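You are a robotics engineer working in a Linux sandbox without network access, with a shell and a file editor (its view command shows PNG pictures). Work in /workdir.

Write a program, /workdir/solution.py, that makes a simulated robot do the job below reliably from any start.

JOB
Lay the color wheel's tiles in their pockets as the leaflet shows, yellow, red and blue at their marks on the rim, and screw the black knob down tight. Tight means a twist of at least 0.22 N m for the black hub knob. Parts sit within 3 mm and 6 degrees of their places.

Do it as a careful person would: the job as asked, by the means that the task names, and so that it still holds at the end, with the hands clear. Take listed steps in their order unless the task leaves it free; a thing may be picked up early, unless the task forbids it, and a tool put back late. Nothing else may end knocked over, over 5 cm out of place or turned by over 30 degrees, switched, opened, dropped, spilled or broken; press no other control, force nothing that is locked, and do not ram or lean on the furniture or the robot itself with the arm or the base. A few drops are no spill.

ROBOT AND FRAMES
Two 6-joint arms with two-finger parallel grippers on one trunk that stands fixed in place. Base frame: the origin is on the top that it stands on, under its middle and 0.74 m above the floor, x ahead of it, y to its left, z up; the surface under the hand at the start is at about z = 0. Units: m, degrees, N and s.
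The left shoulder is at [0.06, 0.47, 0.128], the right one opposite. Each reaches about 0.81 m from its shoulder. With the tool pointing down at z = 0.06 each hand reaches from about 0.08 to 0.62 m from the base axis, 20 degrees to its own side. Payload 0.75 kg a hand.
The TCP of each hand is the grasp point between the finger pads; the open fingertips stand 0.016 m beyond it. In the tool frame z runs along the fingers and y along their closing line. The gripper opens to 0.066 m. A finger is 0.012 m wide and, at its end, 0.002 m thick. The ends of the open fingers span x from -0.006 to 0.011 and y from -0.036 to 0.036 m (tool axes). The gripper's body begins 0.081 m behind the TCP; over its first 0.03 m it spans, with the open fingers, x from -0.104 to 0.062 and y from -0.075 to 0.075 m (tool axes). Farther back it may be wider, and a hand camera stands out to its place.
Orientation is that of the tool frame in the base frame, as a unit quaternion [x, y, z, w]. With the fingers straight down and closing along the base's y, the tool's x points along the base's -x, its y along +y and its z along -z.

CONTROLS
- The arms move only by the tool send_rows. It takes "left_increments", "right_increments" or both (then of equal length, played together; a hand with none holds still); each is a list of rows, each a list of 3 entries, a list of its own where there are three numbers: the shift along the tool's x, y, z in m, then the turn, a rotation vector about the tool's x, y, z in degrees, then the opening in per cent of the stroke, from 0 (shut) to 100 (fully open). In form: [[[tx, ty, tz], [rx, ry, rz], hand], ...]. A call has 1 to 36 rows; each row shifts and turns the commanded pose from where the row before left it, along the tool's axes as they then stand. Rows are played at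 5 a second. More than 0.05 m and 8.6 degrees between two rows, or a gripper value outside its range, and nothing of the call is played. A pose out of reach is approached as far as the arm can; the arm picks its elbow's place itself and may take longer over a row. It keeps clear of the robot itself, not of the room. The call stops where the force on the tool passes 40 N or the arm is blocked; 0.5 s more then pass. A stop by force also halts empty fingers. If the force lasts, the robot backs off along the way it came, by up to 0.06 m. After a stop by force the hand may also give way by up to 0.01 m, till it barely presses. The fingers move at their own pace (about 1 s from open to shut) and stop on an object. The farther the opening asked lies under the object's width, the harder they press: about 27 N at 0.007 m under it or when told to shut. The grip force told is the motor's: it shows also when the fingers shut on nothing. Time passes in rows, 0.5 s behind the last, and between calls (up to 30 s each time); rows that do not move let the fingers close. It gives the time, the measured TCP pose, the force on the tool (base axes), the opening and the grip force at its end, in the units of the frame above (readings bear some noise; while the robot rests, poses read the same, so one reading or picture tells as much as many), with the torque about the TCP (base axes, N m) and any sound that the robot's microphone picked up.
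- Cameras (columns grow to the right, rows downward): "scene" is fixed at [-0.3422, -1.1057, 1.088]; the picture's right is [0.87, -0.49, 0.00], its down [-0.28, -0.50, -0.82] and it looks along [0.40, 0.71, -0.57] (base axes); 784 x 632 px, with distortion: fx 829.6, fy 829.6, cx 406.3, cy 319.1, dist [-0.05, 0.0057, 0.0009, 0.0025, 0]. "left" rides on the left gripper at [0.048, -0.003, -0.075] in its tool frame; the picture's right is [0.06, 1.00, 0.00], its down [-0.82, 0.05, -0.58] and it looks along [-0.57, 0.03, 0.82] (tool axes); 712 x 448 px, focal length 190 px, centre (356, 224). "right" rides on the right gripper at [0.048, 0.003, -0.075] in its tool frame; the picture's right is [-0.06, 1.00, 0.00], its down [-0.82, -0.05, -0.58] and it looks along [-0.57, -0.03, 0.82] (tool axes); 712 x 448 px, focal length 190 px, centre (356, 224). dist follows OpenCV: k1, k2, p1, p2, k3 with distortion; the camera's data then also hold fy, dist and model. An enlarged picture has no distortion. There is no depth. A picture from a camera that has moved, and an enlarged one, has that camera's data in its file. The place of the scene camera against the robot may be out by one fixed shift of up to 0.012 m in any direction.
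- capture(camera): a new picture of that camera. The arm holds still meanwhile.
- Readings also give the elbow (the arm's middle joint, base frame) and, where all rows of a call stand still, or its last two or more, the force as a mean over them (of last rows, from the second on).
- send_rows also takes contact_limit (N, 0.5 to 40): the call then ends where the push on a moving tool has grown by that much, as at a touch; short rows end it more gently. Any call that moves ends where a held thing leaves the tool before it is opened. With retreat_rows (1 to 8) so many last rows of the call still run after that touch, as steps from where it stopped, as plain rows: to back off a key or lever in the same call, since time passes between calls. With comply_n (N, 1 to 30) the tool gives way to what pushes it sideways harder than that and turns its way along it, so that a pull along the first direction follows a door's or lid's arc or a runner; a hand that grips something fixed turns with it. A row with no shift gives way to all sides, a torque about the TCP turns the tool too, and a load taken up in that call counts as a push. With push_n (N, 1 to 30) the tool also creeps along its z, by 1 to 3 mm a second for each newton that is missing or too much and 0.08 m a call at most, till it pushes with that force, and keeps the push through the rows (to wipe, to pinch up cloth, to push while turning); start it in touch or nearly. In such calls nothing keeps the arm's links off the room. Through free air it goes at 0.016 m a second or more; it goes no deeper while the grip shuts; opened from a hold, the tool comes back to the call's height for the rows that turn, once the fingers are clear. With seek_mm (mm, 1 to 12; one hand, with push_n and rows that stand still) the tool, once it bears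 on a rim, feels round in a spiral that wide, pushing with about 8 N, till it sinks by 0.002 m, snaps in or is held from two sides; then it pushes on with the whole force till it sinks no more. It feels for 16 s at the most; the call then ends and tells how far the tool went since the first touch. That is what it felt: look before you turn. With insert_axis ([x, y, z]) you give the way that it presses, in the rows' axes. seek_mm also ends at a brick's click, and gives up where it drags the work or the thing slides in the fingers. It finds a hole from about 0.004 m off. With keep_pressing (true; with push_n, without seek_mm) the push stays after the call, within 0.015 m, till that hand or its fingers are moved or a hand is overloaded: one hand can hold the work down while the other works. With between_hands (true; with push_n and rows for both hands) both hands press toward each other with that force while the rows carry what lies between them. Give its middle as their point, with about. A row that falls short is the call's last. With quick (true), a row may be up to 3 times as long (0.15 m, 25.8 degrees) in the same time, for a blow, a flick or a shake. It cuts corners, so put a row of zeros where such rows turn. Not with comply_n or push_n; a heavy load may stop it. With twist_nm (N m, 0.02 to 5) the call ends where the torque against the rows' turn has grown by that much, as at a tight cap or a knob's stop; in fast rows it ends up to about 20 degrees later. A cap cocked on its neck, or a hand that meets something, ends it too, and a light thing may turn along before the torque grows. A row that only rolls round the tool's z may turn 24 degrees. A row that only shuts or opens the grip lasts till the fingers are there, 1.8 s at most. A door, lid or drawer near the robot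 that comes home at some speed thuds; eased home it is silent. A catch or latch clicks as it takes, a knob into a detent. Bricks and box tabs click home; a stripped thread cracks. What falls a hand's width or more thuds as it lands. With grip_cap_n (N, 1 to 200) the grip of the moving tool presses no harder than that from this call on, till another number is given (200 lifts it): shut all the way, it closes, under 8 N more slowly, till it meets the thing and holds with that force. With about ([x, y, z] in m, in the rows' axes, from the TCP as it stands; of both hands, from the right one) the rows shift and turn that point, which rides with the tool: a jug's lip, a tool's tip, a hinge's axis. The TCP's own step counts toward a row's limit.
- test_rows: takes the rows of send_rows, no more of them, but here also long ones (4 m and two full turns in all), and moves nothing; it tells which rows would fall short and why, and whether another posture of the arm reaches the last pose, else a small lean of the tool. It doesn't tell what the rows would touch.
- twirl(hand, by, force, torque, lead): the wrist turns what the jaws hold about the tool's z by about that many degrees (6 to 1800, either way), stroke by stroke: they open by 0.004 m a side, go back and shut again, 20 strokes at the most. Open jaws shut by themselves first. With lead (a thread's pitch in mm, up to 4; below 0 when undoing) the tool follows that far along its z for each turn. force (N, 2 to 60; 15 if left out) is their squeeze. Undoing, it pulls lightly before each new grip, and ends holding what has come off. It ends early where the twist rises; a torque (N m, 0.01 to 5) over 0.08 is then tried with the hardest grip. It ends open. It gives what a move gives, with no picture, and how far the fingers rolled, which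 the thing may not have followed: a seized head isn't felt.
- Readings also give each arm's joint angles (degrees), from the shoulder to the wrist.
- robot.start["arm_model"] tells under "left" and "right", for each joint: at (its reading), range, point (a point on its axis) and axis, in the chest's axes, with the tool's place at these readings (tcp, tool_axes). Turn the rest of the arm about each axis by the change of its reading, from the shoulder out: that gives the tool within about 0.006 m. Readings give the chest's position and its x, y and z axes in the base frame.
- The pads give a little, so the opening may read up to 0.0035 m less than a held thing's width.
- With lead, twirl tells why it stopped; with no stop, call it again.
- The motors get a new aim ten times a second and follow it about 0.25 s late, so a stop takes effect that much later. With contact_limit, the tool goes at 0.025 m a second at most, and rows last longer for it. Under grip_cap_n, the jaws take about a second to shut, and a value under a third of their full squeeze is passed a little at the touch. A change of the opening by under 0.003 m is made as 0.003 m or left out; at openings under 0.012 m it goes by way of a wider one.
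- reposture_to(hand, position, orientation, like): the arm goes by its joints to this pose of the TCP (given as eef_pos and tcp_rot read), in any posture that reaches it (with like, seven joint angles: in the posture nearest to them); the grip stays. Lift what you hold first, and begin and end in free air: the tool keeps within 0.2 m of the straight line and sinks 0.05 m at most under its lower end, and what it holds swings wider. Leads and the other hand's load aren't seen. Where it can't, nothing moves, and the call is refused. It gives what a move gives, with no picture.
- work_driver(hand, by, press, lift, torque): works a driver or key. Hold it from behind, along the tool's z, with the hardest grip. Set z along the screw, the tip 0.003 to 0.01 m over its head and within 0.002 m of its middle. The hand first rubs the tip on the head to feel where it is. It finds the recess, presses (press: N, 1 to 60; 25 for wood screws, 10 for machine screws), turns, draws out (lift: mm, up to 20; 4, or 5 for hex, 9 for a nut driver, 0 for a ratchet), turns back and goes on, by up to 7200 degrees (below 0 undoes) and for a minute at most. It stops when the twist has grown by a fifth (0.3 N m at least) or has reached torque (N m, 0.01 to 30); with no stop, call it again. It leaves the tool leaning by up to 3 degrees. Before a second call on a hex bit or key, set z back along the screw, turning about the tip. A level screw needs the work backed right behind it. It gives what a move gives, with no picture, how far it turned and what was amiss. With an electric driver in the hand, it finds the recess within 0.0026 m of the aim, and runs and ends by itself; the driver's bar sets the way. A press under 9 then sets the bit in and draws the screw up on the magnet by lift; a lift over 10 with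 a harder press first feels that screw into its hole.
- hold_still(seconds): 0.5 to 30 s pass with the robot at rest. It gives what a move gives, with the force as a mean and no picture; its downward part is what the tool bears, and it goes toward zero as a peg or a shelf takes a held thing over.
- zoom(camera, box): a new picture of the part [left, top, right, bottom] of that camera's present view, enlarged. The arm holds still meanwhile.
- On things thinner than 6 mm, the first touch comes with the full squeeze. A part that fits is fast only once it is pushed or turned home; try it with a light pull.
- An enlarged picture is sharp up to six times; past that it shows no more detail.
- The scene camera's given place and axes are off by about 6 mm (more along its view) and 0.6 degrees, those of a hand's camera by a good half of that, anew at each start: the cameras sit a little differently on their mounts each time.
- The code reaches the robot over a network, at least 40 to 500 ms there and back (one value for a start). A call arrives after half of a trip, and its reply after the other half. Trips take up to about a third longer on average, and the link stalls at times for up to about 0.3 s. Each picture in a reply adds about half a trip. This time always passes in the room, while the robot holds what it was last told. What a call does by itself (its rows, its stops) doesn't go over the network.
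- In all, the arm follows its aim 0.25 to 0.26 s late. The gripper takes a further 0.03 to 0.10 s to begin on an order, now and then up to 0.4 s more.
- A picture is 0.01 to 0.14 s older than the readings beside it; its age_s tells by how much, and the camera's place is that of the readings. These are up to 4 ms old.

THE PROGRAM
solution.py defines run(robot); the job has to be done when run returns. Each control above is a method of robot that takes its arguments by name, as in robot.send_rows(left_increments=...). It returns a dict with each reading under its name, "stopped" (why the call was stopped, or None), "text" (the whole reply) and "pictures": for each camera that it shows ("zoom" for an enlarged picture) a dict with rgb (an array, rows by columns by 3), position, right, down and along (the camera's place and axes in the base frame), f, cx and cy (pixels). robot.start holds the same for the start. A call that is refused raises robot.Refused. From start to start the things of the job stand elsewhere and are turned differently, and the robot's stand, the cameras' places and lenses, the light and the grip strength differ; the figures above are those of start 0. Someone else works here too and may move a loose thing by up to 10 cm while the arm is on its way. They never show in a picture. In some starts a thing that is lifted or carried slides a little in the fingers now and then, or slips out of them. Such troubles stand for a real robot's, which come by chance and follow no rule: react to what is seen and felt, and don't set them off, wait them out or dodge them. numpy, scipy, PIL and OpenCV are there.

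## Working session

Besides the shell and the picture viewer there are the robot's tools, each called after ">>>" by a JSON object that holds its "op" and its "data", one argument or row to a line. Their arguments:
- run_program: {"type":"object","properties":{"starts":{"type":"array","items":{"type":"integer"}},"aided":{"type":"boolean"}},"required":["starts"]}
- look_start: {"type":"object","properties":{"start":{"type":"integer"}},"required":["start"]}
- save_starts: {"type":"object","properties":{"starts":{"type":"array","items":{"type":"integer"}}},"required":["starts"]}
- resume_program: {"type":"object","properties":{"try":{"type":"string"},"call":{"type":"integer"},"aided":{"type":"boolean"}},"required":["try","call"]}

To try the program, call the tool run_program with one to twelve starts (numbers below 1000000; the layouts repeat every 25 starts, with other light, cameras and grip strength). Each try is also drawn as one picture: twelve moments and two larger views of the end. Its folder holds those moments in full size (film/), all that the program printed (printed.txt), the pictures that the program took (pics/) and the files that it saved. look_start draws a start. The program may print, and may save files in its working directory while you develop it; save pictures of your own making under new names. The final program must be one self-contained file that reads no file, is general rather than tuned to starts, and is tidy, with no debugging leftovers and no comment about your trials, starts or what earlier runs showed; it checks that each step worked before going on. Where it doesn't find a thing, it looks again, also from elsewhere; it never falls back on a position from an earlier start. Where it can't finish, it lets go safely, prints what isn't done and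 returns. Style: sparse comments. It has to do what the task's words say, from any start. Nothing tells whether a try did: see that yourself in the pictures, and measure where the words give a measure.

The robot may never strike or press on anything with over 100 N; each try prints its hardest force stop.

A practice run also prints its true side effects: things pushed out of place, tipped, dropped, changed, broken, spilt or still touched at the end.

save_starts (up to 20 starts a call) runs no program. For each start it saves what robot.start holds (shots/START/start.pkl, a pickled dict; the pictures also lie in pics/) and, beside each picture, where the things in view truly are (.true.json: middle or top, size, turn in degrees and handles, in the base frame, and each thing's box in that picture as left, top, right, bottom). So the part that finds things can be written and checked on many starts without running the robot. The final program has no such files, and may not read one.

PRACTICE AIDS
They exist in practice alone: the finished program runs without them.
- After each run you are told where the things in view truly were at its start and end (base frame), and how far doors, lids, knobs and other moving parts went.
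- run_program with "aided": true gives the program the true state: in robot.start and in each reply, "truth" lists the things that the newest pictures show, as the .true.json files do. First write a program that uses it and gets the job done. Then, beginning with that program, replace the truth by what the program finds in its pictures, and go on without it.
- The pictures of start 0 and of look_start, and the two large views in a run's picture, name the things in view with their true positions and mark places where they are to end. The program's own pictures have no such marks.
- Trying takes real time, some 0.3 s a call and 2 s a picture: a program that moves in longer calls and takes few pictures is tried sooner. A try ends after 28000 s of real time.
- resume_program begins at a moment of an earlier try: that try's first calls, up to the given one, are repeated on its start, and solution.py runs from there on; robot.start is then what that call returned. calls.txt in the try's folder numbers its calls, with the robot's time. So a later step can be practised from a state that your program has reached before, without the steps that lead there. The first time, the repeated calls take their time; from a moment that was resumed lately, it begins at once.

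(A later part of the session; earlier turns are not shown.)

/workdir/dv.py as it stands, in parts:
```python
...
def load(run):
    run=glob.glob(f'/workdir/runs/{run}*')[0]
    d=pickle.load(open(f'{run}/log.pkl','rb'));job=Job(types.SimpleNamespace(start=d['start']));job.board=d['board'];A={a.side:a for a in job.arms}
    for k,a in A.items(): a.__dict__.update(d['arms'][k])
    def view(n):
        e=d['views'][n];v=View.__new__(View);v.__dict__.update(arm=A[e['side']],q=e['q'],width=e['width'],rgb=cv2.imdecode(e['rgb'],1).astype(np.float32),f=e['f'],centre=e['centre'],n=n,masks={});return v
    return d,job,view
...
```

```bash
cd /workdir; cat src/p4.py; cat src/dev.py; cat src/x1.py
```

```text
class Tile:
    """A tile: where it is, where it belongs, and how it is found and held."""

    grip_point = np.array([0.003, 0.0275])  # the peg's x in the tool, the TCP's height on it
    opening, thickness = 0.030, (0.006, 0.015)
    hover, home = 0.0095, 0.0018  # over the pocket: where it is aimed, and where it counts as in
    handle, layers = circles(PEG_RADIUS, (TILE_TOP, PEG_TOP)), (0.003, 0.0055, TILE_TOP)

    def __init__(self, ring, colour):
        self.ring, self.colour, self.name = ring, colour, f"{ring} {colour} tile"
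        self.pocket = flat(0, 0, 0, SECTORS[colour] * DEG) @ flat(RINGS[ring][2], 0, FLOOR)
        self.outline = tile_corners(ring)
        self.pose, self.seat, self.rating = None, None, 0.0

    def fit(self, views, prior, sigma, span=8, sunk=False):
        return fit_tile(views, self, prior, sigma, span, sunk)

    def overhang(self, miss):
        """How far a pose that misses the pocket by this much puts an edge over its wall."""
        points, outward = tile_edge(self.ring)
        return (((miss[:3] + np.cross(miss[3:] * UP, points)) * outward).sum(1)).max()


class Knob:
    """The hub knob, held by its head."""

    name = "knob"
    grip_point = np.array([0.0, 0.034])
    opening, thickness = 0.046, (0.023, 0.033)
    hover, home = 0.014, 0.003
    pocket = flat(0, 0, THREAD_TOP)
    outline, layers = circles(FLANGE_RADIUS, [0], 24), (0, FLANGE_TOP)
    handle = circles(HEAD_RADIUS, (FLANGE_TOP, KNOB_TOP))

    def __init__(self):
        self.pose, self.rating = None, 0.0

    def fit(self, views, prior, sigma, span=8, sunk=False):
        return fit_knob(views, prior, np.r_[sigma[:5], 1e-4], span)

    def overhang(self, miss):
        return np.hypot(miss[0], miss[1])


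@lru_cache(None)
def hand_points():
    points = []
    for z, half in HAND_SECTIONS.items():
        ring = np.array([(x, y, z) for x, y in half] + [(x, -y, z) for x, y in half[::-1]])
        points += [ring + share * (np.roll(ring, -1, 0) - ring) for share in (0, 1 / 3, 2 / 3)]
    return np.vstack(points)


class Job:
    def __init__(self, robot):
        self.arms = [Arm(robot, "left"), Arm(robot, "right")]
        self.active = None
        self.tiles = [Tile(ring, colour) for ring in RINGS for colour in SECTORS]
        self.knob = Knob()
        self.board = None
        self.leaflet = Leaflet(flat(0.46, 0), 1.0)

    @property
    def laid(self):
        return [tile for tile in self.tiles if tile.seat is not None]

    # Moving about

    def clearance(self, arm, pose):
        """The distance from the hand to the leaflet, the trunk or the arm's own foot."""
        points = transform(pose, hand_points())
        trunk = np.hypot(points[:, 0] + 0.01, points[:, 1]) - 0.05
        foot = np.linalg.norm((points - arm.shoulder)[:, :2], axis=1) - 0.06
        return min(self.leaflet.distance(points).min(), trunk.min(), foot.min())

    def travel(self, arm, goal, width=None, floor=0.09, step=0.045):
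        """Goes to goal with the TCP no lower than floor on the way, clear of what stands tall."""
        if self.active not in (None, arm):
            self.park(self.active)
        self.active = arm
        here = arm.pose()
        first, last = (arm.joints(raised(pose, max(0, floor - pose[2, 3]))) for pose in (here, goal))
        a, b = arm.pose(first)[:3, 3], arm.pose(last)[:3, 3]
        need = min(0.025, *(self.clearance(arm, arm.pose(q)) - 0.002 for q in (first, last)))
        middle = (a + b) / 2
        hub = np.r_[arm.shoulder[:2] + [0.24, -0.25 * arm.shoulder[1]], middle[2]]
        back = [np.r_[min(p[0], self.leaflet.pose[0, 3] - 0.13), p[1:]] for p in (a, b)]
        routes = [[]] + [[(s, p)] for p in (middle - [0.08, 0, 0], *back) for s in (0.5, 0, 1)]
        routes += [[(0, back[0]), (1, back[1])], [(0.5, hub)], [(0, hub), (1, hub)],
                   [(0, back[0]), (0, hub), (1, hub), (1, back[1])]]
        best = (-np.inf, None)
        for route in routes:
            stops = [first] + [arm.blend(first, last, s, p) for s, p in route] + [last]
            path = [q for p, n in zip(stops, stops[1:]) for q in arm.line(p, n, step)]
            margin = min(min(self.clearance(arm, arm.pose(q)) - need, arm.slack(q) + 3 * DEG) for q in path)
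            if margin > best[0]:
                best = margin, path
            if margin >= 0:
                break
        if best[0] < 0: print('tight route', best[0], need)  #D
        path = arm.line(arm.q, first, 0.015) + best[1] + arm.line(last, arm.joints(goal), 0.015)
        if not arm.follow(path, width):
            raise Trouble(f"the {arm.side} arm was stopped: {arm.reply['stopped']}")

    def park(self, arm):
        self.active = None
        self.travel(arm, frame(DOWN, arm.shoulder * [1, 0.95, 0] + [0.24, 0, 0.2]), 0.066, floor=0.13)
        self.active = None

    def look_at(self, arm, point, height, yaw=None, lean=0):
        """A picture of a point from about this height, as nearly from above as can be."""
        yaw = yaw_of(arm.pose() @ frame(DOWN)) if yaw is None else yaw
        toward = np.arctan2(*(arm.shoulder - point)[1::-1])
        options = [(abs(tilt - lean) + 0.15 * abs(turn) + 0.05 * abs(side), tilt, turn, side)
                   for tilt in (0, 15, 30, 45, 60) for turn in range(-180, 180, 20)
                   for side in (range(-180, 180, 45) if tilt else [0])]
        for _, tilt, turn, side in sorted(options):
            tip = rot(tilt * DEG * directions(np.array(toward + (side + 90) * DEG)))
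            pose = (frame(tip @ rot_z(yaw + turn * DEG) @ DOWN, point)
                    @ flat(0.075 * height - 0.042, 0, -height))
            if (arm.slack(arm.joints(pose)) > 4 * DEG and self.clearance(arm, pose) > 0.025
                    and pose[2, 3] > 0.07 + 0.001 * tilt):
                self.travel(arm, pose, 0.066 if arm.opening else None, floor=min(0.13, pose[2, 3]))
                return arm.look()
        return None

    # Looking

    def calibrate(self, arm):
        """Learns the camera's mount and the arm's errors, and at first the board's place."""
        known, side = self.board, np.sign(arm.shoulder[1])
        views, fit = [], None
        for x, y in ((0.3, 0.2), (0.3, 0.0), (0.3, 0.4), (0.45, 0.2), (0.15, 0.2), (0.3, -0.2)):
            point = np.array([x, y, 0]) if known is None or views else known[:3, 3]
            view = self.look_at(arm, point, 0.26, yaw=0.0 if known is None else -side * 60 * DEG)
            if view is None:
                continue
            views.append(view)
            arm.mount = fit_mount(views[-3:]).pose
            if len(views) == 1:
                table = sample(view.rgb, view.project(grid((0.3, 0.15), 0.3, 0.01, 0)))
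                valid = sample(view.free, view.project(grid((0.3, 0.15), 0.3, 0.01, 0)), False) > 0
                grey = np.median(table[valid] / (table[valid].mean(1, keepdims=True) + 1), axis=0)
                arm.balance = grey.mean() / grey
            fit = find_board(view, rough=True)
            if fit:
                break
        if not fit:
            raise Trouble("the board was not found")
        sightings = [(view, invert(view.camera) @ fit.pose, fit.information)]
        self.board, _ = calibrate(arm, sightings, known)
        if known is None:
            self.leaflet = Leaflet(flat(self.board[0, 3] + 0.14, self.board[1, 3]), 0.28)
        facing = np.arctan2(*(self.board[:3, 3] - arm.shoulder)[1::-1])
        plan = ((-120, 0.16, 45), (-60, 0.11, 0), (0, 0.22, 30), (60, 0.11, 0), (120, 0.13, 0), (30, 0.3, 45))
        for turn, height, lean in plan:
            view = self.look_at(arm, self.board[:3, 3] + RIM_TOP * UP, height, facing + turn * DEG, lean)
            view = view or self.look_at(arm, self.board[:3, 3], 0.3, facing + turn * DEG, lean)
            fit = view and find_board(view, rough=len(sightings) < 4)
            if fit:
                views.append(view)
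                sightings.append((view, invert(view.camera) @ fit.pose, fit.information))
                self.board, misses = calibrate(arm, sightings, known)
                print('cal', arm.side, view.q / DEG, '%.2f %d' % (fit.share, fit.agreed), misses)  #D
        mount = fit_mount(views[:4])
        arm.mount = mount.pose
        self.board, misses = calibrate(arm, sightings, known)
        print('cal', mount.share, arm.errors[:6] / DEG, arm.errors[6:12] / MM, self.board[:2, 3] / MM, yaw_of(self.board) / DEG)  #D
        return views

    def sight(self, view, colour, rings, z=0.0, near=None):
        """The (rating, ring, pose) of tiles of this colour that lie flat at height z."""
        free = view.clear_of([(tile, self.board @ tile.seat) for tile in self.laid])
        for guesses in tile_guesses(view, colour, rings, z, free, near):
            found = []
            for score, ring, pose in guesses:
                offset = pose[:3, 3] - view.camera[:3, 3]
                slant = np.arctan2(np.hypot(*offset[:2]), -offset[2])
                if slant > 56 * DEG or self.behind_leaflet(view, pose[:3, 3]):
                    continue
                fit = fit_tile([view], Tile(ring, colour), pose, spread(6, 1, 0.2, 10))
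                if fit.share > 0.8 and score > 0.55 and fit.tried > 0.6 * len(tile_corners(ring)):
                    found.append((2 * fit.share + score - np.linalg.norm(offset) - 0.2 * slant, ring, fit.pose))
            if found:
                yield max(found, key=lambda item: item[0])

    def behind_leaflet(self, view, point):
        return self.leaflet.distance(np.linspace(point + 0.02 * UP, view.camera[:3, 3], 30)).min() < 0

    def note_tiles(self, view):
        for colour in SECTORS:
            for rating, ring, pose in self.sight(view, colour, tuple(RINGS)):
                tile = next(t for t in self.tiles if (t.ring, t.colour) == (ring, colour))
                on_table = np.linalg.norm((pose - self.board)[:2, 3]) > BOARD_RADIUS
                if on_table and tile.seat is None and rating > tile.rating:
                    tile.pose, tile.rating = levelled(pose), rating

    def note_knob(self, view):
        for pose in knob_guesses(view, 0, view.free):
            fit = self.knob.fit([view], pose, spread(8, 1, 0.2, 0))
            rating = 2 * fit.share - np.linalg.norm((pose - view.camera)[:3, 3])
            if fit.share > .6: print('knob?', view.n, fit.pose[:3, 3] / MM, '%.2f %d' % (fit.share, fit.tried))  #D
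            if (fit.share > 0.75 and fit.tried > 30 and rating > self.knob.rating
                    and not self.behind_leaflet(view, pose[:3, 3])):
                self.knob.pose, self.knob.rating = levelled(fit.pose), rating

    def survey(self, arm):
        y = 0.4 if arm.side == "left" else -0.1
        for x in (0.55, 0.35, 0.16):
            view = self.look_at(arm, np.array([x, y + (x - 0.35) * (0.5 if y > 0 else -0.4), 0]), 0.25, 0.0)
            if view:
                self.note_tiles(view)
                self.note_knob(view)

    def track_board(self, view, others=()):
        """The board's pose as this picture has it."""
        fit = fit_board(view, self.board, spread(3, 1, 0.15, 1.5), (5, 3, 2, 2), self.laid, others)
        self.dbg = fit, difference(self.board, fit.pose)  #D
        if fit.share < 0.5 or fit.agreed < 40:
            fit = find_board(view, False, self.laid, others)
            if not fit:
                raise Trouble("the board was lost from view")
        self.board = levelled(fit.pose)
        return fit.pose

    # Handling

    def plan_grasp(self, arm, part, start, end):
        """The best (cost, tool pose in the part's frame) with which the arm gets it from start to end."""
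        options = sorted((abs(tilt) / 10 + abs(turn) / 90, tilt, turn)
                         for tilt in (0, 12, -12, 24, -24) for turn in range(-180, 180, 15))
        best = (np.inf, None)
        x, z = part.grip_point
        for cost, tilt, turn in options:
            if cost >= best[0]:
                break
            grasp = (frame(rot_z(turn * DEG) @ DOWN @ rot_y(tilt * DEG), (0, 0, z - 0.01 + abs(tilt) * 1e-4))
                     @ flat(-x, 0, -0.01))
            poses = [pose @ grasp for pose in (start, end)]
            poses += [raised(pose, CARRY + z - pose[2, 3]) for pose in poses]
            slack = min(arm.slack(arm.joints(pose)) for pose in poses)
            if slack > 0:
                room = min(self.clearance(arm, pose) for pose in poses)
                cost += 100 * max(0, 0.025 - room) + max(0, 1.5 - slack / (6 * DEG))
                if room > -0.03 and cost < best[0]:
                    best = cost, grasp
        return best

    def pick(self, arm, part, grasp):
        """Takes hold of the part. Gives its pose in the tool."""
        self.travel(arm, raised(part.pose @ grasp, 0.05), 0.066, floor=0.08)
        lift = 0.05
        for attempt in range(8):
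            view = arm.look()
            fit = part.fit([view], part.pose, spread(5, 1, 0.2, 6), (12, 8, 5, 3, 2, 2))
            print(' pick', view.n, '%.2f %d' % (fit.share, fit.tried), difference(part.pose, fit.pose) * DEVU, difference(fit.pose @ grasp, view.tool) * DEVU)  #D
            if fit.share < 0.7 or fit.tried < 12:
                raise Trouble(f"the {part.name} is not where it was")
            part.pose = fit.pose
            goal = part.pose @ grasp
            miss = difference(goal, view.tool)
            if lift == 0 and np.abs(miss[:3]).max() < (1.3 + 0.15 * attempt) * MM:
                break
            lift = 0.02 if lift > 0.02 or np.abs(miss[:2]).max() > 4 * MM else 0
            arm.go(raised(goal, lift), part.opening, step=0.008)
        else:
            raise Trouble(f"the hand did not settle on the {part.name}")
        held = invert(view.tool) @ part.pose
        held[1, 3] = 0
        arm.grip(0)
        print(' width', arm.width, arm.reply[arm.side + '_finger_force'])  #D
        if not part.thickness[0] < arm.width < part.thickness[1]:
            raise Trouble(f"the {part.name} was missed")
        return held

    def set_down(self, arm, part, held, spot=None):
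        """Steers the held part into its pocket, or onto a spot on the table, and lets go."""
        target = self.board @ part.pocket if spot is None else spot
        carry = CARRY - target[2, 3]
        goal = raised(target, carry) @ invert(held)
        self.travel(arm, goal, floor=goal[2, 3], step=0.03)
        level, tries = carry, 0
        for _ in range(16):
            view = arm.look()
            felt = view.tool @ held
            if level < 0:
                fit = part.fit([view], felt, spread(1.5, 1, 2, 3), (5, 3, 2, 2), sunk=spot is None)
            else:
                fit = part.fit([view], felt, spread(2, 1, 1.5, 3), (8, 5, 3, 2, 2))
            if fit.share < 0.6 or arm.width < part.thickness[0]:
                print(' lost', view.n, '%.2f %d' % (fit.share, fit.tried), arm.width)  #D
                part.pose = felt
                raise Trouble(f"the {part.name} slipped")
            part.pose = fit.pose
            if spot is None:
                target = self.track_board(view, [(part, fit.pose)]) @ part.pocket
            miss = difference(target, fit.pose)
            overhang = part.overhang(miss) if spot is None else 0
            height = difference(target, felt)[2]
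            print(' set', view.n, '%.2f %d' % (fit.share, fit.tried), difference(felt, fit.pose) * DEVU, '| %.2f %d' % (self.dbg[0].share, self.dbg[0].tried) if spot is None else '', (self.dbg[1] * DEVU)[[0, 1, 2, 5]] if spot is None else '', '|', miss * DEVU, '%.1f h %.1f' % (overhang / MM, height / MM))  #D
            if level < 0 and (height + miss[2]) / 2 < part.home and overhang < 1.6 * MM:
                break
            held = invert(view.tool) @ fit.pose
            if level > part.hover:
                level = part.hover if overhang < 8 * MM else carry
            elif level > 0:
                tries += 1
                level = -0.001 if overhang < (1.1 + 0.3 * tries) * MM else level
            else:
                level = level - 0.001 if level > -0.0025 and overhang < 3.5 * MM else part.hover
            arm.go(raised(target, level) @ invert(held), step=0.004 if level < 0 else 0.008, touching=level < 0)
        else:
            raise Trouble(f"the {part.name} did not go down")

    def let_go(self, arm, width):
        arm.grip(width)
        tool = arm.pose()
        arm.go(raised(tool, max(0.0, 0.095 - tool[2, 3])), step=0.012)

    def is_seated(self, tile, view):
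        pocket = self.track_board(view, [(tile, self.board @ tile.pocket)]) @ tile.pocket
        fit = tile.fit([view], pocket, spread(2, 0.3, 0.2, 3), (5, 3, 2, 2), sunk=True)
        miss = difference(pocket, fit.pose)
        print(' seat', view.n, '%.2f %d' % (fit.share, fit.tried), miss * DEVU, '%.1f' % (tile.overhang(miss) / MM))  #D
        seated = fit.share > 0.75 and tile.overhang(miss) < 1.5 * MM
        tile.seat = tile.pocket @ flat(*miss[:2], 0, miss[5]) if seated else None
        return seated

    def search(self, part):
        """Looks for a part where it was last, then farther and farther around."""
        last, part.pose, part.rating = part.pose, None, 0.0
        if last is not None:
            point = last[:3, 3] * [1, 1, 0]
            arm = min(self.arms, key=lambda arm: np.linalg.norm(point - arm.shoulder) - 0.2 * (arm is self.active))
            for height, turn in ((0.17, 0), (0.25, 180)):
                view = self.look_at(arm, point, height, yaw_of(arm.pose() @ frame(DOWN)) + turn * DEG)
                print(' search', view and view.n)  #D
                if view:
                    self.note_tiles(view)
                    self.note_knob(view)
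                if part.pose is not None:
                    return
        for arm in self.arms:
            self.survey(arm)
            if part.pose is not None:
                return
        raise Trouble(f"the {part.name} was not found")

    def bring(self, part):
        """Brings a part to its place on the board. Gives the arm that did it."""
        lost = part.pose is None
        for _ in range(8):
            if lost:
                self.search(part)
            arm, grasp, spot = self.plan_move(part)
            try:
                self.set_down(arm, part, self.pick(arm, part, grasp), spot)
                self.let_go(arm, part.opening - 0.005)
                if spot is None and (part is self.knob or self.is_seated(part, arm.look())):
                    return arm
                lost = spot is None
            except Trouble as trouble:
                print(f"Trying again: {trouble}")
                arm.look()  #D
                self.let_go(arm, part.opening)
                lost = True
        raise Trouble(f"the {part.name} could not be put in its place")

    def grip_knob(self, arm):
        """Takes the knob on its stud with the wrist wound back. Gives the knob's height."""
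        if arm.opening == 0:
            arm.grip(0.042)
        arm.roll(-STROKE - arm.q[5], 20 * DEG)
        for attempt in range(6):
            view = arm.look()
            board = self.track_board(view, [(self.knob, self.knob.pose)])
            height = self.knob.pose[2, 3]
            fit = max((self.knob.fit([view], raised(board, z), spread(1, 3, 2, 0), (5, 3, 2, 2))
                       for z in (height, height - 0.003)), key=lambda fit: fit.agreed)
            if fit.share < 0.55:
                raise Trouble("the knob is not on its stud")
            height = np.clip(difference(board, fit.pose)[2], KNOB_HOME, THREAD_TOP + 0.003)
            self.knob.pose = raised(self.board, height)
            facing = np.arctan2(*(board[:3, 3] - arm.shoulder)[1::-1])
            goal = frame(rot_z(facing + STROKE) @ DOWN, transform(board, (height + Knob.grip_point[1]) * UP))
            miss = difference(goal, view.tool)
            print(' knob', view.n, '%.2f %d' % (fit.share, fit.tried), difference(board, fit.pose) * DEVU, '| %.2f' % self.dbg[0].share, (self.dbg[1] * DEVU)[[0, 1, 5]], miss * DEVU)  #D
            if np.abs(miss[:3] / [1, 1, 2]).max() < (1.5 + 0.3 * attempt) * MM and tilt_of(view.tool) < 3 * DEG:
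                break
            arm.go(goal, 0.042, step=0.008)
        arm.relax(raised(goal, -0.002))
        arm.grip(0)
        if not Knob.thickness[0] < arm.width < Knob.thickness[1]:
            raise Trouble("the knob was missed")
        return height

    def screw_down(self, arm):
        for _ in range(20):
            height = self.grip_knob(arm)
            if arm.roll(STROKE - arm.q[5], 5 * DEG, twist_nm=0.15):
                print(' stroke', arm.twist, arm.reply[arm.side + '_force'])  #D
                continue
            for _ in range(15):
                arm.roll(DEG, 2 * DEG)
                print(' tighten %.2f %.1f %.1f' % (arm.twist, arm.q[5] / DEG, arm.command[5] / DEG), arm.width)  #D
                if arm.twist > FINAL_TWIST:
                    self.let_go(arm, 0.042)
                    return height < KNOB_HOME + 0.003
        return False

    def relay_spots(self, part):
        """Free places on the table between the arms, as poses of the part, roomiest first."""
        cells = grid((0.3, 0.0), 0.32, 0.004, 0)
        free = (np.linalg.norm(cells - self.board[:3, 3], axis=2) > BOARD_RADIUS) & (cells[..., 0] > 0.06)
        free &= self.leaflet.distance(cells.reshape(-1, 3)).reshape(free.shape) > 0
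        free = np.uint8(free)
        for other in self.tiles + [self.knob]:
            if other is not part and other.pose is not None:
                corners = (transform(other.pose, other.outline) - cells[0, 0])[:, :2] / 0.004
                cv2.fillPoly(free, [np.int32(np.round(corners))], 0)
        room = cv2.distanceTransform(free, cv2.DIST_L2, 5) * 0.004
        spots = cells[::2, ::2].reshape(-1, 3)
        reach = np.max([np.linalg.norm((spots - arm.shoulder)[:, :2], axis=1) for arm in self.arms], axis=0)
        spots, reach = spots[reach < 0.6], reach[reach < 0.6]
        rated = []
        for yaw in np.arange(24) * 15 * DEG:
            outline = spots[:, None] + part.outline[::2] @ rot_z(yaw).T
            gap = sample(room, (outline - cells[0, 0])[..., :2] / 0.004).min(1)
            rating = (np.minimum(gap, 0.025) - 0.5 * np.maximum(0, reach - 0.55)
                      - 0.3 * np.maximum(0, 0.17 - spots[:, 0]))
            rating[gap < 0.007] = -np.inf
            rated += [(rating[k], flat(*spots[k], yaw)) for k in np.argsort(-rating)[:2] if rating[k] > -1]
        return [spot for _, spot in sorted(rated, key=lambda item: -item[0])]

    def plan_move(self, part):
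        """The arm and grasp for the part's next move, and the spot where it changes hands, if it must."""
        goal = self.board @ part.pocket
        plans = [(*self.plan_grasp(arm, part, part.pose, goal), arm, None) for arm in self.arms]
        if min(plan[0] for plan in plans) > 2.5:
            for arm, other in (self.arms, self.arms[::-1]):
                if self.plan_grasp(arm, part, part.pose, part.pose)[1] is None:
                    continue
                for spot in self.relay_spots(part)[:8]:
                    cost, grasp = self.plan_grasp(arm, part, part.pose, spot)
                    plans.append((2 + cost + self.plan_grasp(other, part, spot, goal)[0], grasp, arm, spot))
        cost, grasp, arm, spot = min(plans, key=lambda plan: plan[0])
        if cost == np.inf:
            raise Trouble(f"no arm can take the {part.name} to its place")
        print(part.name, arm.side, '%.1f' % cost, 'turn %.0f tilt %.0f' % (yaw_of(grasp @ frame(DOWN)) / DEG, tilt_of(grasp) / DEG), part.pose[:3, 3] / MM, None if spot is None else spot[:2, 3] / MM)  #D
        return arm, grasp, spot


import pickle, time, traceback
np.set_printoptions(precision=1, suppress=True, linewidth=250, floatmode='fixed')
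DEVU = np.r_[[1000] * 3, [1 / DEG] * 3]
DEVLOG = []
def dev_view(view):
    a = view.arm; view.n = len(DEVLOG)
    DEVLOG.append(dict(side=a.side, q=view.q, width=view.width, rgb=cv2.imencode('.png', view.rgb.astype(np.uint8))[1], f=view.f, centre=view.centre, command=a.command.copy(), heading=a.heading.copy(), reply={k: v for k, v in a.reply.items() if k not in ('pictures', 'arm_model')}))
def dev_save(job, start):
    pickle.dump(dict(start=start, views=DEVLOG, arms={a.side: dict(errors=a.errors, mount=a.mount, balance=a.balance) for a in job.arms}, board=job.board), open('log.pkl', 'wb'))
def run(robot):
    job = Job(robot); L, R = job.arms
    try:
        for a in job.arms: a.anchor()
        job.park(R)
        views = job.calibrate(L)
        view = job.look_at(L, job.board[:3, 3] + [0.15, 0, 0], 0.3, 0.0, 15)
        job.leaflet = find_leaflet(view, job.board) or job.leaflet
        for v in (views[0], view): job.note_tiles(v); job.note_knob(v)
        job.survey(L)
        for v in job.calibrate(R)[:1]: job.note_tiles(v); job.note_knob(v)
        job.survey(R)
        print('missing', [t.name for t in job.tiles + [job.knob] if t.pose is None])
        for t in job.tiles:
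            try: job.bring(t)
            except Trouble as e: print('GAVE UP', e)
        arm = job.bring(job.knob)
        print('TIGHT', job.screw_down(arm))
        v = arm.look(); job.track_board(v, [(job.knob, job.knob.pose)]); print('board', job.dbg[1] * DEVU)
        job.look_at(arm, job.board[:3, 3], .18)
        job.park(arm)
    except Exception: traceback.print_exc(file=__import__('sys').stdout)
    dev_save(job, robot.start)
    print('\n' * 3 + '.' * 2400)
```

```bash
cd /workdir; cat dv.py; ls runs/015_start3 | head; grep -v '^##' runs/015_start3/printed.txt | cut -c1-200 | sed -n 1,110p
```

```text
import pickle,time,sys,types,collections,glob
exec(''.join(open(f'/workdir/src/{n}.py').read() for n in ('p1','p2','p3','p4','dev')))
def load(run):
    run=glob.glob(f'/workdir/runs/{run}*')[0]
    d=pickle.load(open(f'{run}/log.pkl','rb'));job=Job(types.SimpleNamespace(start=d['start']));job.board=d['board'];A={a.side:a for a in job.arms}
    for k,a in A.items(): a.__dict__.update(d['arms'][k])
    def view(n):
        e=d['views'][n];v=View.__new__(View);v.__dict__.update(arm=A[e['side']],q=e['q'],width=e['width'],rgb=cv2.imdecode(e['rgb'],1).astype(np.float32),f=e['f'],centre=e['centre'],n=n,masks={});return v
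    return d,job,view
def sheet(ims,name='a',cols=2,labels=None,scale=1):
    ims=[np.ascontiguousarray(np.uint8(i)[:,:,::-1]) for i in ims]
    h,w=ims[0].shape[:2];h=int(h*scale);w=int(w*scale)
    ims=[cv2.resize(i,(w,h),interpolation=cv2.INTER_AREA if scale<1 else cv2.INTER_CUBIC) if i.shape[:2]!=(h,w) else i for i in ims]
    for i,l in zip(ims,labels or []): cv2.putText(i,str(l),(5,20),0,0.6,(0,255,255),2)
    while len(ims)%cols: ims.append(np.zeros_like(ims[0]))
    cv2.imwrite(f'/workdir/tmp/{name}.png',np.vstack([np.hstack(ims[i:i+cols]) for i in range(0,len(ims),cols)]))
def dots(v,sets,z=2):
    im=cv2.resize(np.uint8(v.rgb),None,fx=z,fy=z,interpolation=cv2.INTER_CUBIC)
    for uv,c in sets:
        for u in (uv+.5)*z-.5: cv2.circle(im,(int(u[0]*16),int(u[1]*16)),14,c,-1,cv2.LINE_AA,4)
    return im
if __name__=='__main__':
    d,job,view=load(sys.argv[1]);ns=[int(x) for x in sys.argv[2:]]
    sheet([view(n).rgb[:380] for n in ns],labels=ns,cols=2 if len(ns)<7 else 3,scale=1 if len(ns)<7 else .7)
calls.txt
film
film.png
log.pkl
pics
printed.txt
solution.py
cal left [-86.6  13.1 110.3  54.0  62.2  53.4] 0.88 720 [0.5 0.4]
cal left [-51.9  31.9  68.0   2.0  79.5  53.2] 0.88 524 [0.5 0.6 0.4]
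cal left [-48.1  -9.1 104.4   1.5  54.1  -3.2] 0.87 669 [0.5 0.6 0.7 0.7]
cal left [-44.7  31.2  69.2   2.1  79.0 -59.8] 0.89 528 [0.5 0.7 0.8 0.9 0.5]
cal left [ -44.9   24.3   75.4    1.7   79.9 -120.0] 0.93 586 [0.8 0.8 0.9 0.9 0.3 0.7]
cal left [  3.6   6.5  92.9 -42.2  87.4  23.1] 0.91 768 [1.0 1.2 1.2 0.9 0.4 0.7 1.4]
cal 0.9607142857142857 [ 0.0 -0.1  0.3 -2.0  0.5  3.0] [-0.0  0.0  0.7 -0.1 -0.7  0.1] [349.9 142.9] -4.065302665698226
leaflet [533.8 149.4] 2.0 0.202 0.220 26 [22.0 25.0]
knob? 8 [88.8 99.1  0.7] 1.00 23
knob? 10 [87.8 97.7  0.2] 0.95 59
cal right [ 59.5  29.1  85.0  12.0  23.1 104.8] 0.88 610 [0.5 0.4]
cal right [60.1 54.4 36.1  3.8 61.6 53.0] 0.87 515 [0.4 0.5 0.6]
cal right [63.1 41.8 39.0  2.0 71.0 -3.2] 0.86 658 [0.5 0.6 0.6 0.6]
cal right [ 66.4  53.9  36.5   0.6  61.3 -60.0] 0.86 520 [0.4 0.9 0.7 1.0 0.9]
cal right [  66.4   43.5   54.8    1.0   53.2 -120.0] 0.88 550 [0.4 1.1 0.7 1.1 0.6 0.7]
cal right [ 63.9   8.8  88.0   3.4  39.5 -33.5] 0.90 757 [0.3 1.1 0.8 1.1 1.0 0.9 1.4]
cal 0.8607142857142858 [-0.6  0.3  0.2 -1.3 -2.0  1.1] [-21.0   0.1   0.7   0.7   0.6   0.0] [349.9 142.9] -4.065302665698226
knob? 20 [ 86.7 100.2  -0.2] 1.00 56
missing []
dark blue tile right 2.0 turn 0 tilt 0 [ 347.0 -187.5    0.0] [228.0 -40.0]
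 pick 21 0.93 76 [-0.2 -0.9 -0.1  0.0 -0.1  0.2] [ -2.1  -0.4 -50.1  -0.2  -0.0   0.3]
 pick 22 1.00 63 [-0.1 -0.1 -0.4  0.0 -0.0  0.0] [  0.4   0.9 -21.4  -0.2  -0.1  -0.1]
 pick 23 1.00 56 [ 0.0 -0.1 -0.1 -0.0  0.0  0.0] [ 1.6  0.3 -1.3 -0.3 -0.1 -0.3]
 pick 24 0.98 53 [-0.1  0.1 -0.4  0.0 -0.0  0.0] [ 1.2 -0.5 -0.8  0.3  0.2 -0.1]
 width 0.0104 32.9
 set 25 1.00 53 [-0.3  0.0 -0.3 -0.1  1.7  0.2]   | [ 1.8  1.0 55.5  0.1  2.0  0.0] 0.0 h 55.8
 set 26 1.00 53 [-0.0  0.0  0.2 -0.3 -0.4 -0.1]   | [ 2.8  0.1  9.3 -0.5 -0.5 -0.2] 0.0 h 9.2
 set 27 1.00 53 [-0.1  0.1  0.1  0.2  0.2 -0.2]   | [ 1.3 -0.1  0.7 -0.2  0.2 -0.1] 0.0 h 0.6
dark blue tile left 0.0 turn 0 tilt 0 [227.1 -39.0   0.7] None
 pick 28 1.00 76 [-2.2 -0.8  0.6 -0.0  0.0 -0.1] [ -4.9   0.8 -43.9   0.4  -0.5  -0.2]
 pick 29 1.00 62 [ 0.4  0.0 -0.3 -0.0  0.0 -0.0] [ -0.4   2.4 -19.4   0.2  -0.1  -0.1]
 pick 30 1.00 56 [ 0.4 -0.2 -0.2  0.0  0.0 -0.1] [-0.5  2.2  2.7  0.1 -0.1  0.2]
 pick 31 1.00 56 [-0.2 -0.0  0.4  0.0  0.0  0.0] [-0.7  2.1  0.3 -0.1  0.3  0.3]
 pick 32 1.00 56 [ 0.0  0.1 -0.3  0.0  0.1 -0.0] [-0.0  2.3 -0.3 -0.0  0.1  0.2]
 pick 33 1.00 55 [-0.1 -0.1  0.0 -0.0  0.0  0.0] [-1.0  1.6 -0.7  0.0 -0.0  0.3]
 width 0.0104 32.7
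 set 34 1.00 56 [-0.2  0.1 -0.4  0.1  0.9  0.3] | 0.98 254 [-0.1 -0.3  0.1  0.0] | [-2.0  1.4 37.3  0.1  1.4 -0.1] 2.5 h 37.7
 set 35 0.96 56 [-0.2  0.1 -0.0 -0.2  0.3 -0.1] | 0.96 249 [-0.0  0.2 -0.1 -0.0] | [-1.0 -1.1  8.5 -0.3  0.8  0.1] 1.5 h 8.5
 set 36 1.00 56 [ 0.1 -0.1 -0.1  0.1 -0.3  0.0] | 0.94 249 [ 0.1 -0.1 -0.0  0.0] | [-0.3  0.0  9.0 -0.0 -0.3  0.1] 0.3 h 9.1
 set 37 0.91 55 [-1.5 -0.5  1.2  0.2  6.1 -0.1] | 0.98 237 [ 0.2  0.1 -0.1 -0.1] | [-2.1 -1.4  4.0 -0.4  6.4 -0.2] 2.3 h 2.8
 set 38 0.98 57 [-1.5  0.1  0.4 -0.4  5.3 -0.1] | 0.95 229 [-0.3  0.2 -0.0  0.0] | [-2.5 -1.5  3.8 -1.0  5.5 -0.3] 2.7 h 3.4
 set 39 0.98 57 [-1.0  0.0  0.2 -0.6  4.4 -0.1] | 0.96 219 [ 0.1 -0.3 -0.3  0.0] | [-2.8 -1.4  3.9 -1.2  5.2 -0.4] 2.9 h 3.6
 set 40 0.98 57 [-0.0 -0.1 -0.0  0.1  0.3 -0.1] | 0.92 224 [-0.1  0.1 -0.1 -0.0] | [-1.7  0.7  9.3 -0.0  0.7 -0.2] 1.9 h 9.3
 set 41 0.91 57 [-1.4  0.2  0.4  0.8  6.1 -0.5] | 0.91 216 [-0.0  0.5 -1.3  0.1] | [-1.1  0.5  3.2  0.6  6.2 -0.7] 1.8 h 2.8
 set 42 1.00 58 [-0.4  0.2  0.3  0.1  0.0 -0.0] | 0.90 202 [-0.1 -0.5 -0.2 -0.1] | [-0.6 -0.0  0.5 -0.0 -0.1 -0.1] 0.6 h 0.2
 seat 43 1.00 71 [-0.3  0.2  0.3 -0.0  0.1 -0.0] 0.4
dark red tile left 1.3 turn 0 tilt 12 [594.2 421.8   0.0] None
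 pick 44 1.00 68 [ 0.5  0.3  0.7  0.0  0.0 -0.0] [  8.4   4.1 -43.5  -0.5  -0.3   0.3]
 pick 45 1.00 57 [-0.1  0.1 -0.4 -0.0  0.0 -0.2] [  4.6   1.2 -17.8  -0.5  -0.1  -0.3]
 pick 46 1.00 58 [ 0.1 -0.1  0.2 -0.0  0.0 -0.0] [  5.5   0.2 -19.1  -0.0   0.1   0.1]
 pick 47 1.00 58 [-0.1  0.1 -0.0 -0.0  0.0  0.0] [  5.4   0.2 -19.4  -0.0   0.1   0.1]
 pick 48 1.00 58 [-0.0 -0.1  0.0 -0.0  0.0  0.0] [  5.1   0.7 -19.0  -0.1   0.1   0.1]
 pick 49 1.00 58 [-0.1 -0.0 -0.1 -0.0  0.0  0.0] [  6.6  -0.8 -21.0   0.2   0.3   0.2]
 pick 50 1.00 58 [-0.1 -0.0  0.2 -0.0  0.0 -0.1] [  5.1  -0.2 -19.9   0.2   0.0   0.1]
 pick 51 1.00 58 [-0.1  0.1 -0.1 -0.0  0.0  0.1] [  3.7   1.8 -17.1  -0.3  -0.1   0.1]
Trying again: the hand did not settle on the dark red tile
 search 53
dark red tile left 1.3 turn 0 tilt 12 [593.9 422.1   0.0] None
 pick 54 1.00 64 [ 0.1  0.3  0.5  0.0  0.0 -0.0] [ 12.1   0.4 -46.2   0.2  -0.0  -0.1]
 pick 55 1.00 58 [-0.2 -0.2 -0.1 -0.0  0.0 -0.1] [  5.7  -0.2 -20.2   0.2   0.2  -0.3]
 pick 56 1.00 58 [ 0.1 -0.0  0.1 -0.0  0.0  0.0] [  4.2   2.5 -16.9  -0.8  -0.1   0.1]
 pick 57 1.00 58 [ 0.0  0.1 -0.2 -0.0  0.0  0.0] [  4.6   0.5 -19.0  -0.2   0.3   0.3]
 pick 58 1.00 58 [-0.1  0.1  0.1 -0.0  0.0 -0.1] [  4.2   0.7 -19.3  -0.2   0.1   0.2]
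 pick 59 1.00 58 [ 0.0  0.0  0.1 -0.0  0.0  0.0] [  4.3   1.0 -19.7  -0.4   0.1   0.3]
 pick 60 1.00 58 [-0.2 -0.0 -0.0 -0.0  0.0 -0.1] [  4.6   0.5 -19.6  -0.2   0.1   0.3]
 pick 61 1.00 58 [ 0.0 -0.1  0.1 -0.0  0.0 -0.0] [  4.5   0.4 -19.8  -0.1  -0.0   0.3]
Trying again: the hand did not settle on the dark red tile
 search 63
dark red tile left 1.3 turn 0 tilt 12 [594.0 422.1   0.0] None
 pick 64 1.00 66 [-0.0  0.1  0.7 -0.0  0.0 -0.2] [ 10.8  -1.4 -47.4  -0.2   0.0   0.1]
 pick 65 1.00 58 [ 0.3  0.2 -0.2 -0.0  0.1 -0.1] [  4.7   0.3 -19.2  -0.2   0.1  -0.3]
 pick 66 1.00 58 [-0.4 -0.4 -0.1 -0.0  0.0  0.0] [  4.0   0.1 -19.6   0.3   0.1   0.2]
 pick 67 1.00 60 [ 0.3  0.5  0.0 -0.0  0.0 -0.0] [  4.3  -0.7 -20.9   0.1  -0.1   0.1]
 pick 68 1.00 60 [-0.1 -0.2 -0.3 -0.0  0.0  0.1] [  2.7  -0.2 -18.7   0.0  -0.3   0.1]
 pick 69 1.00 57 [ 0.0 -0.0  0.0 -0.0  0.0 -0.1] [ 0.3  0.7 -0.9 -0.0  0.1  0.1]
 width 0.0104 33.2
 set 70 0.98 55 [ 0.7 -0.1 -0.1  0.2 -0.2  0.3] | 0.92 322 [ 0.2 -0.2  0.2 -0.0] | [ 1.7  2.1 39.1  0.4  0.2  0.5] 2.1 h 39.2
 set 71 0.88 56 [-0.3  0.1 -0.2  0.4 -1.7 -0.5] | 0.94 285 [ 0.0 -0.0  0.2  0.1] | [-0.5  1.4 11.1  0.3 -1.7 -0.8] 1.8 h 11.3
 set 72 0.86 56 [ 0.1 -0.1  0.2  0.1 -1.3  0.5] | 0.94 291 [-0.1 -0.0 -0.1 -0.0] | [-1.0  1.6 11.4  0.2 -1.7  0.6] 2.1 h 11.2
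 set 73 0.91 56 [ 0.0 -0.1  0.1  0.6 -0.8 -0.1] | 0.94 290 [-0.0 -0.0  0.4  0.0] | [-0.2  0.5 10.7  0.8 -0.7 -0.2] 0.6 h 10.6
 set 74 0.93 56 [-0.1  0.1  1.1  0.1 -0.1  0.4] | 0.96 277 [0.2 0.1 0.1 0.0] | [-0.0  1.0  5.3  0.2 -0.3  0.3] 1.0 h 4.2
 set 75 0.88 56 [ 0.2  1.0 -0.2  1.3 -1.3  0.1] | 0.95 276 [ 0.1 -0.2  0.0  0.0] | [ 0.2  1.1  2.5  1.4 -1.0  0.2] 1.0 h 2.7
 set 76 0.93 56 [-0.2 -0.2  1.2 -0.9  0.8 -0.2] | 0.96 275 [-0.2  0.1  0.0  0.0] | [-0.1  0.6  3.1 -0.6  0.8  0.1] 0.6 h 1.9
 set 77 0.91 56 [ 0.2 -0.5 -1.0  0.2 -1.2  0.0] | 0.95 287 [ 0.0 -0.2  0.1 -0.0] | [ 0.9  0.7  8.6  0.2 -1.4  0.3] 0.9 h 9.6
 set 78 0.95 56 [ 0.0  0.2  1.1 -0.9 -0.2  0.0] | 0.95 276 [-0.1  0.4  0.0  0.0] | [-0.4  0.5  3.3 -0.8 -0.3 -0.2] 0.7 h 2.2
 set 79 0.87 55 [ 1.4  0.3  0.1  0.4 -1.8  0.4] | 0.95 280 [ 0.0 -0.3  0.2 -0.0] | [ 0.3  1.0  1.9  0.1 -1.5  0.2] 0.9 h 1.8
 set 80 0.98 55 [ 0.1  0.0 -0.0 -0.1 -0.5  0.3] | 0.96 282 [-0.1  0.2  0.2  0.0] | [ 0.3  1.0  2.1 -0.2 -0.8  0.4] 0.9 h 2.1
 set 81 0.94 54 [-0.1 -0.5 -1.4 -0.2  0.2 -0.4] | 0.94 307 [ 0.4 -0.1  0.4 -0.1] | [-1.1 -0.0  9.0 -0.2  0.2  0.0] 1.1 h 10.4
 set 82 0.91 55 [ 0.1  0.1  2.1 -0.3  0.0  0.2] | 0.95 283 [-0.2  0.0  0.1  0.1] | [-0.3  0.3  2.8 -0.1  0.0 -0.3] 0.7 h 0.7
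 seat 83 0.73 56 [-0.5  0.7  0.4  0.0  0.0  0.1] 1.0
 search 84
knob? 84 [86.6 98.1 -0.4] 1.00 54
 search 85
knob? 85 [87.4 98.0 -0.3] 0.98 59
knob? 86 [88.7 98.9  0.6] 1.00 27
knob? 88 [87.6 97.8  0.3] 0.97 59
knob? 91 [86.4 99.7 -0.2] 1.00 56
GAVE UP the dark red tile was not found
dark yellow tile right 2.0 turn 0 tilt 0 [ 432.9 -209.0    0.0] [228.0 -48.0]
 pick 92 1.00 75 [-0.6 -0.9 -0.6 -0.0 -0.0  0.1] [ -0.2  -1.7 -46.8   0.4   0.6   0.2]
 pick 93 0.98 65 [-0.2 -0.0 -0.4 -0.0 -0.0  0.0] [ -1.7  -0.2 -22.2  -0.3  -0.2   0.1]
 pick 94 1.00 57 [ 0.3 -0.1  0.1 -0.0 -0.0 -0.0] [-1.1 -0.4 -0.7 -0.3 -0.4  0.1]
 width 0.0104 33.2
 set 95 1.00 53 [ 1.3 -0.1  0.9 -0.1  1.2  0.0]   | [ 3.2 -0.4 59.6  0.1  0.9 -0.1] 0.0 h 58.7
 set 96 1.00 53 [-0.1  0.2  0.2 -0.3  0.0 -0.0]   | [ 2.6 -0.6 10.3 -0.6 -0.0 -0.1] 0.0 h 10.1
 set 97 1.00 53 [-0.0 -0.0  0.0 -0.1  0.0 -0.0]   | [ 2.5  0.7  1.0 -0.2 -0.1  0.1] 0.0 h 1.0
dark yellow tile left 0.0 turn 0 tilt 0 [225.8 -46.7   1.0] None
 pick 98 1.00 76 [-1.9 -1.2 -0.0 -0.0  0.1  0.1] [ -2.7   2.7 -45.7   0.0  -0.2   0.2]
 pick 99 1.00 62 [-0.1  0.2  0.1  0.0  0.1 -0.1] [  0.2   2.0 -19.2  -0.0  -0.3   0.1]
 pick 100 1.00 54 [ 0.1  0.3 -0.2  0.0  0.1  0.0] [ 0.7  0.9  0.2  0.1 -0.0  0.2]
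```

```bash
cd /workdir; grep -n '!!' runs/015_start13/printed.txt | cut -c1-220 | head -30; grep -n '^##' runs/015_start13/printed.txt | grep -v 'joints allow' | grep -v 'stops so far' | cut -c1-400 | head -12;  grep -n 'joints allow' runs/015_start13/printed.txt | head -3 | cut -c1-500; head -40 runs/015_start3/calls.txt | cut -c1-200
```

```text
1040:!! None 1482.7 [0.6, 0.6, 3.1] 0.0306
1065:!! None 1507.2 [1.0, -0.8, 2.6] 0.0306
1090:!! None 1532.7 [0.5, 0.8, 3.2] 0.0306
1115:!! None 1564.2 [0.4, 0.1, 3.1] 0.0306
1131:!! None 1583.8 [1.4, 0.1, 3.0] 0.0306
1171:!! stopped in row 11 (left hand): the arm was blocked (arm near the robot's body); the commanded pose is now the measured one 1640.9 [0.7, 0.3, -2.0] 0.0299
1176:!! None 1642.3 [0.6, -0.9, 1.9] 0.0299
1181:!! None 1645.5 [0.3, -1.2, 2.5] 0.0299
1203:!! None 1665.6 [3.4, 1.4, 1.9] 0.0299
1240:!! None 1710.1 [2.8, 1.1, 2.4] 0.0299
1260:!! None 1735.6 [-3.8, -0.2, -1.9] 0.0299
1272:!! None 1740.8 [-1.8, -0.8, -0.7] 0.066
1282:!! None 1746.1 [-3.4, -1.7, -2.7] 0.066
1287:!! None 1748.2 [-1.9, 0.3, -2.5] 0.066
1292:!! None 1752.1 [2.6, 2.5, 1.7] 0.066
1296:!! None 1753.7 [1.5, -2.4, -3.2] 0.066
1300:!! None 1756.2 [1.2, 0.4, 2.9] 0.066
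1304:!! None 1757.2 [-0.3, -0.3, 3.0] 0.066
1308:!! None 1760.1 [1.2, 0.6, 2.6] 0.066
1314:!! None 1764.4 [3.0, 1.1, 1.2] 0.066
1330:!! None 1789.8 [3.8, 3.2, 0.6] 0.066
1334:!! None 1791.2 [1.9, -1.4, 1.7] 0.066
1341:!! None 1802.0 [2.7, 0.0, 1.0] 0.0299
1346:!! None 1803.4 [3.2, 1.7, -0.7] 0.0299
1351:!! None 1804.8 [0.0, 0.7, -1.1] 0.0299
1356:!! None 1806.3 [-1.6, -1.1, 0.3] 0.0299
1361:!! None 1807.7 [-3.7, 0.3, -1.1] 0.0299
1366:!! None 1809.1 [-4.1, -0.1, -1.3] 0.0299
1371:!! None 1810.5 [-3.0, 2.0, -1.0] 0.0299
1376:!! None 1812.0 [-2.8, 0.4, -1.0] 0.0299
1041:## 1482.7 left hand out of reach, approached as far as the arm can row 2 (row 2: the arm would meet the robot's body; short by 0.007 m and 0.0 degrees)
1066:## 1507.2 left hand out of reach, approached as far as the arm can row 3 (row 3: the arm would meet the robot's body; short by 0.006 m and 0.0 degrees)
1091:## 1532.7 left hand out of reach, approached as far as the arm can row 4 (row 4: the arm would meet the robot's body; short by 0.006 m and 0.0 degrees)
1116:## 1564.2 left hand out of reach, approached as far as the arm can row 9 (row 9: the arm would meet the robot's body; short by 0.008 m and 1.0 degrees)
1132:## 1583.8 left hand out of reach, approached as far as the arm can row 7 (row 7: the arm would meet the robot's body; short by 0.006 m and 1.0 degrees)
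1174:## 1640.9 stopped in row 11 (left hand) the arm was blocked (arm near the robot's body); the commanded pose is now the measured one
1177:## 1642.3 left hand out of reach, approached as far as the arm can row 1 (row 1: the arm would meet the robot's body; short by 0.021 m and 2.0 degrees)
1182:## 1645.5 left hand out of reach, approached as far as the arm can row 10 (row 10: the arm would meet the robot's body; short by 0.003 m and 1.0 degrees)
1204:## 1665.6 left hand out of reach, approached as far as the arm can row 12 (row 12: the arm would meet the robot's body; short by 0.006 m and 2.0 degrees)
1241:## 1710.1 left hand out of reach, approached as far as the arm can row 16 (row 16: the arm would meet the robot's body; short by 0.007 m and 2.0 degrees)
1261:## 1735.6 left hand out of reach, approached as far as the arm can row 3 (row 3: joint 5 at its end (1 is at the shoulder); short by 0.003 m and 1.0 degrees)
1273:## 1740.8 left hand out of reach, approached as far as the arm can row 2 (row 2: joint 5 at its end (1 is at the shoulder); short by 0.031 m and 8.0 degrees)
1:## 5.2 right joints allow a turn about the tool's z of [170.0, -180.0]
2:## 6.8 left joints allow a turn about the tool's z of [220.0, -130.0]
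3:## 13.8 left joints allow a turn about the tool's z of [80.0, -270.0]
1 0.9 s reposture_to
2 2.0 s reposture_to
3 5.1 s send_rows
4 6.8 s send_rows
5 7.2 s capture
6 15.1 s send_rows
7 15.5 s capture
8 20.5 s send_rows
9 20.9 s capture
10 24.9 s send_rows
11 25.2 s capture
12 29.3 s send_rows
13 29.6 s capture
14 33.0 s send_rows
15 33.4 s capture
16 38.2 s send_rows
17 38.6 s capture
18 42.2 s send_rows
19 42.6 s capture
20 53.2 s send_rows
21 53.6 s capture
22 58.8 s send_rows
23 59.2 s capture
24 64.9 s send_rows
25 65.3 s capture
26 71.0 s send_rows
27 75.3 s send_rows
28 75.7 s capture
29 81.0 s send_rows
30 81.4 s capture
31 85.2 s send_rows
32 85.5 s capture
33 89.1 s send_rows
34 89.5 s capture
35 93.4 s send_rows
36 93.7 s capture
37 97.1 s send_rows
38 97.5 s capture
39 101.7 s send_rows
40 102.1 s capture
```

```bash
cd /workdir; ls shots | tr '\n' ' '; ls shots/3 shots/3/pics; python - <<'E'
import json,glob,collections,numpy as np
names=collections.defaultdict(list)
for s in sorted(int(x.split('/')[-1]) for x in glob.glob('shots/*')):
    seen={}
    for f in glob.glob(f'shots/{s}/pics/*.true.json'):
        d=json.load(open(f))
        for t in (d if isinstance(d,list) else d.get('things',d)):
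            seen[t['name']]=t
    for n,t in seen.items(): names[n].append((s,t))
for n,l in names.items():
    print(n,len(l),{k:v for k,v in l[0][1].items() if k not in('name','box')})
E
```

```text
0 1 10 11 12 13 14 15 16 17 18 19 2 20 21 22 23 24 3 4 5 6 7 8 9 shots/3:
pics
start.pkl

shots/3/pics:
000_left.json
000_left.png
000_left.true.json
000_right.json
000_right.png
000_right.true.json
000_scene.json
000_scene.png
000_scene.true.json
round wheel board 25 {'centre': [0.33, 0.195, 0.023], 'size': [0.274, 0.274, 0.046], 'yaw': -90.0, 'tilt': 0, 'foot_top_z': [0.0, 0.046]}
light yellow tile 25 {'centre': [0.216, 0.555, 0.012], 'size': [0.046, 0.035, 0.023], 'yaw': 2.0, 'tilt': 0, 'foot_top_z': [0.0, 0.023]}
light orange tile 25 {'centre': [0.143, 0.076, 0.012], 'size': [0.046, 0.035, 0.023], 'yaw': 15.0, 'tilt': 0, 'foot_top_z': [0.0, 0.023]}
light red tile 24 {'centre': [0.085, -0.038, 0.012], 'size': [0.046, 0.035, 0.023], 'yaw': -1.0, 'tilt': 0, 'foot_top_z': [0.0, 0.023]}
light purple tile 25 {'centre': [0.177, 0.375, 0.012], 'size': [0.046, 0.035, 0.023], 'yaw': -31.0, 'tilt': 0, 'foot_top_z': [0.0, 0.023]}
light blue tile 25 {'centre': [0.192, -0.057, 0.012], 'size': [0.046, 0.035, 0.023], 'yaw': 12.0, 'tilt': 0, 'foot_top_z': [0.0, 0.023]}
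light green tile 25 {'centre': [0.199, 0.473, 0.012], 'size': [0.046, 0.035, 0.023], 'yaw': -80.0, 'tilt': 0, 'foot_top_z': [0.0, 0.023]}
bright yellow tile 25 {'centre': [0.355, 0.395, 0.012], 'size': [0.081, 0.036, 0.023], 'yaw': -111.0, 'tilt': 0, 'foot_top_z': [0.0, 0.023]}
bright orange tile 25 {'centre': [0.426, -0.012, 0.012], 'size': [0.081, 0.036, 0.023], 'yaw': -84.0, 'tilt': 0, 'foot_top_z': [0.0, 0.023]}
bright red tile 25 {'centre': [0.277, 0.392, 0.012], 'size': [0.081, 0.036, 0.023], 'yaw': -97.0, 'tilt': 0, 'foot_top_z': [0.0, 0.023]}
bright purple tile 25 {'centre': [0.282, -0.003, 0.012], 'size': [0.081, 0.036, 0.023], 'yaw': 84.0, 'tilt': 0, 'foot_top_z': [0.0, 0.023]}
bright blue tile 25 {'centre': [0.448, 0.394, 0.012], 'size': [0.081, 0.036, 0.023], 'yaw': -89.0, 'tilt': 0, 'foot_top_z': [0.0, 0.023]}
bright green tile 25 {'centre': [0.358, -0.011, 0.012], 'size': [0.081, 0.036, 0.023], 'yaw': -88.0, 'tilt': 0, 'foot_top_z': [0.0, 0.023]}
dark yellow tile 25 {'centre': [0.387, -0.136, 0.012], 'size': [0.117, 0.043, 0.023], 'yaw': -93.0, 'tilt': 0, 'foot_top_z': [0.0, 0.023]}
dark orange tile 25 {'centre': [0.307, 0.527, 0.012], 'size': [0.117, 0.043, 0.023], 'yaw': -94.0, 'tilt': 0, 'foot_top_z': [0.0, 0.023]}
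dark red tile 24 {'centre': [0.496, 0.535, 0.012], 'size': [0.117, 0.043, 0.023], 'yaw': -94.0, 'tilt': 0, 'foot_top_z': [0.0, 0.023]}
dark purple tile 2 {'centre': [0.559, -0.3, 0.012], 'size': [0.117, 0.043, 0.023], 'yaw': 97.0, 'tilt': 0, 'foot_top_z': [0.0, 0.023]}
```

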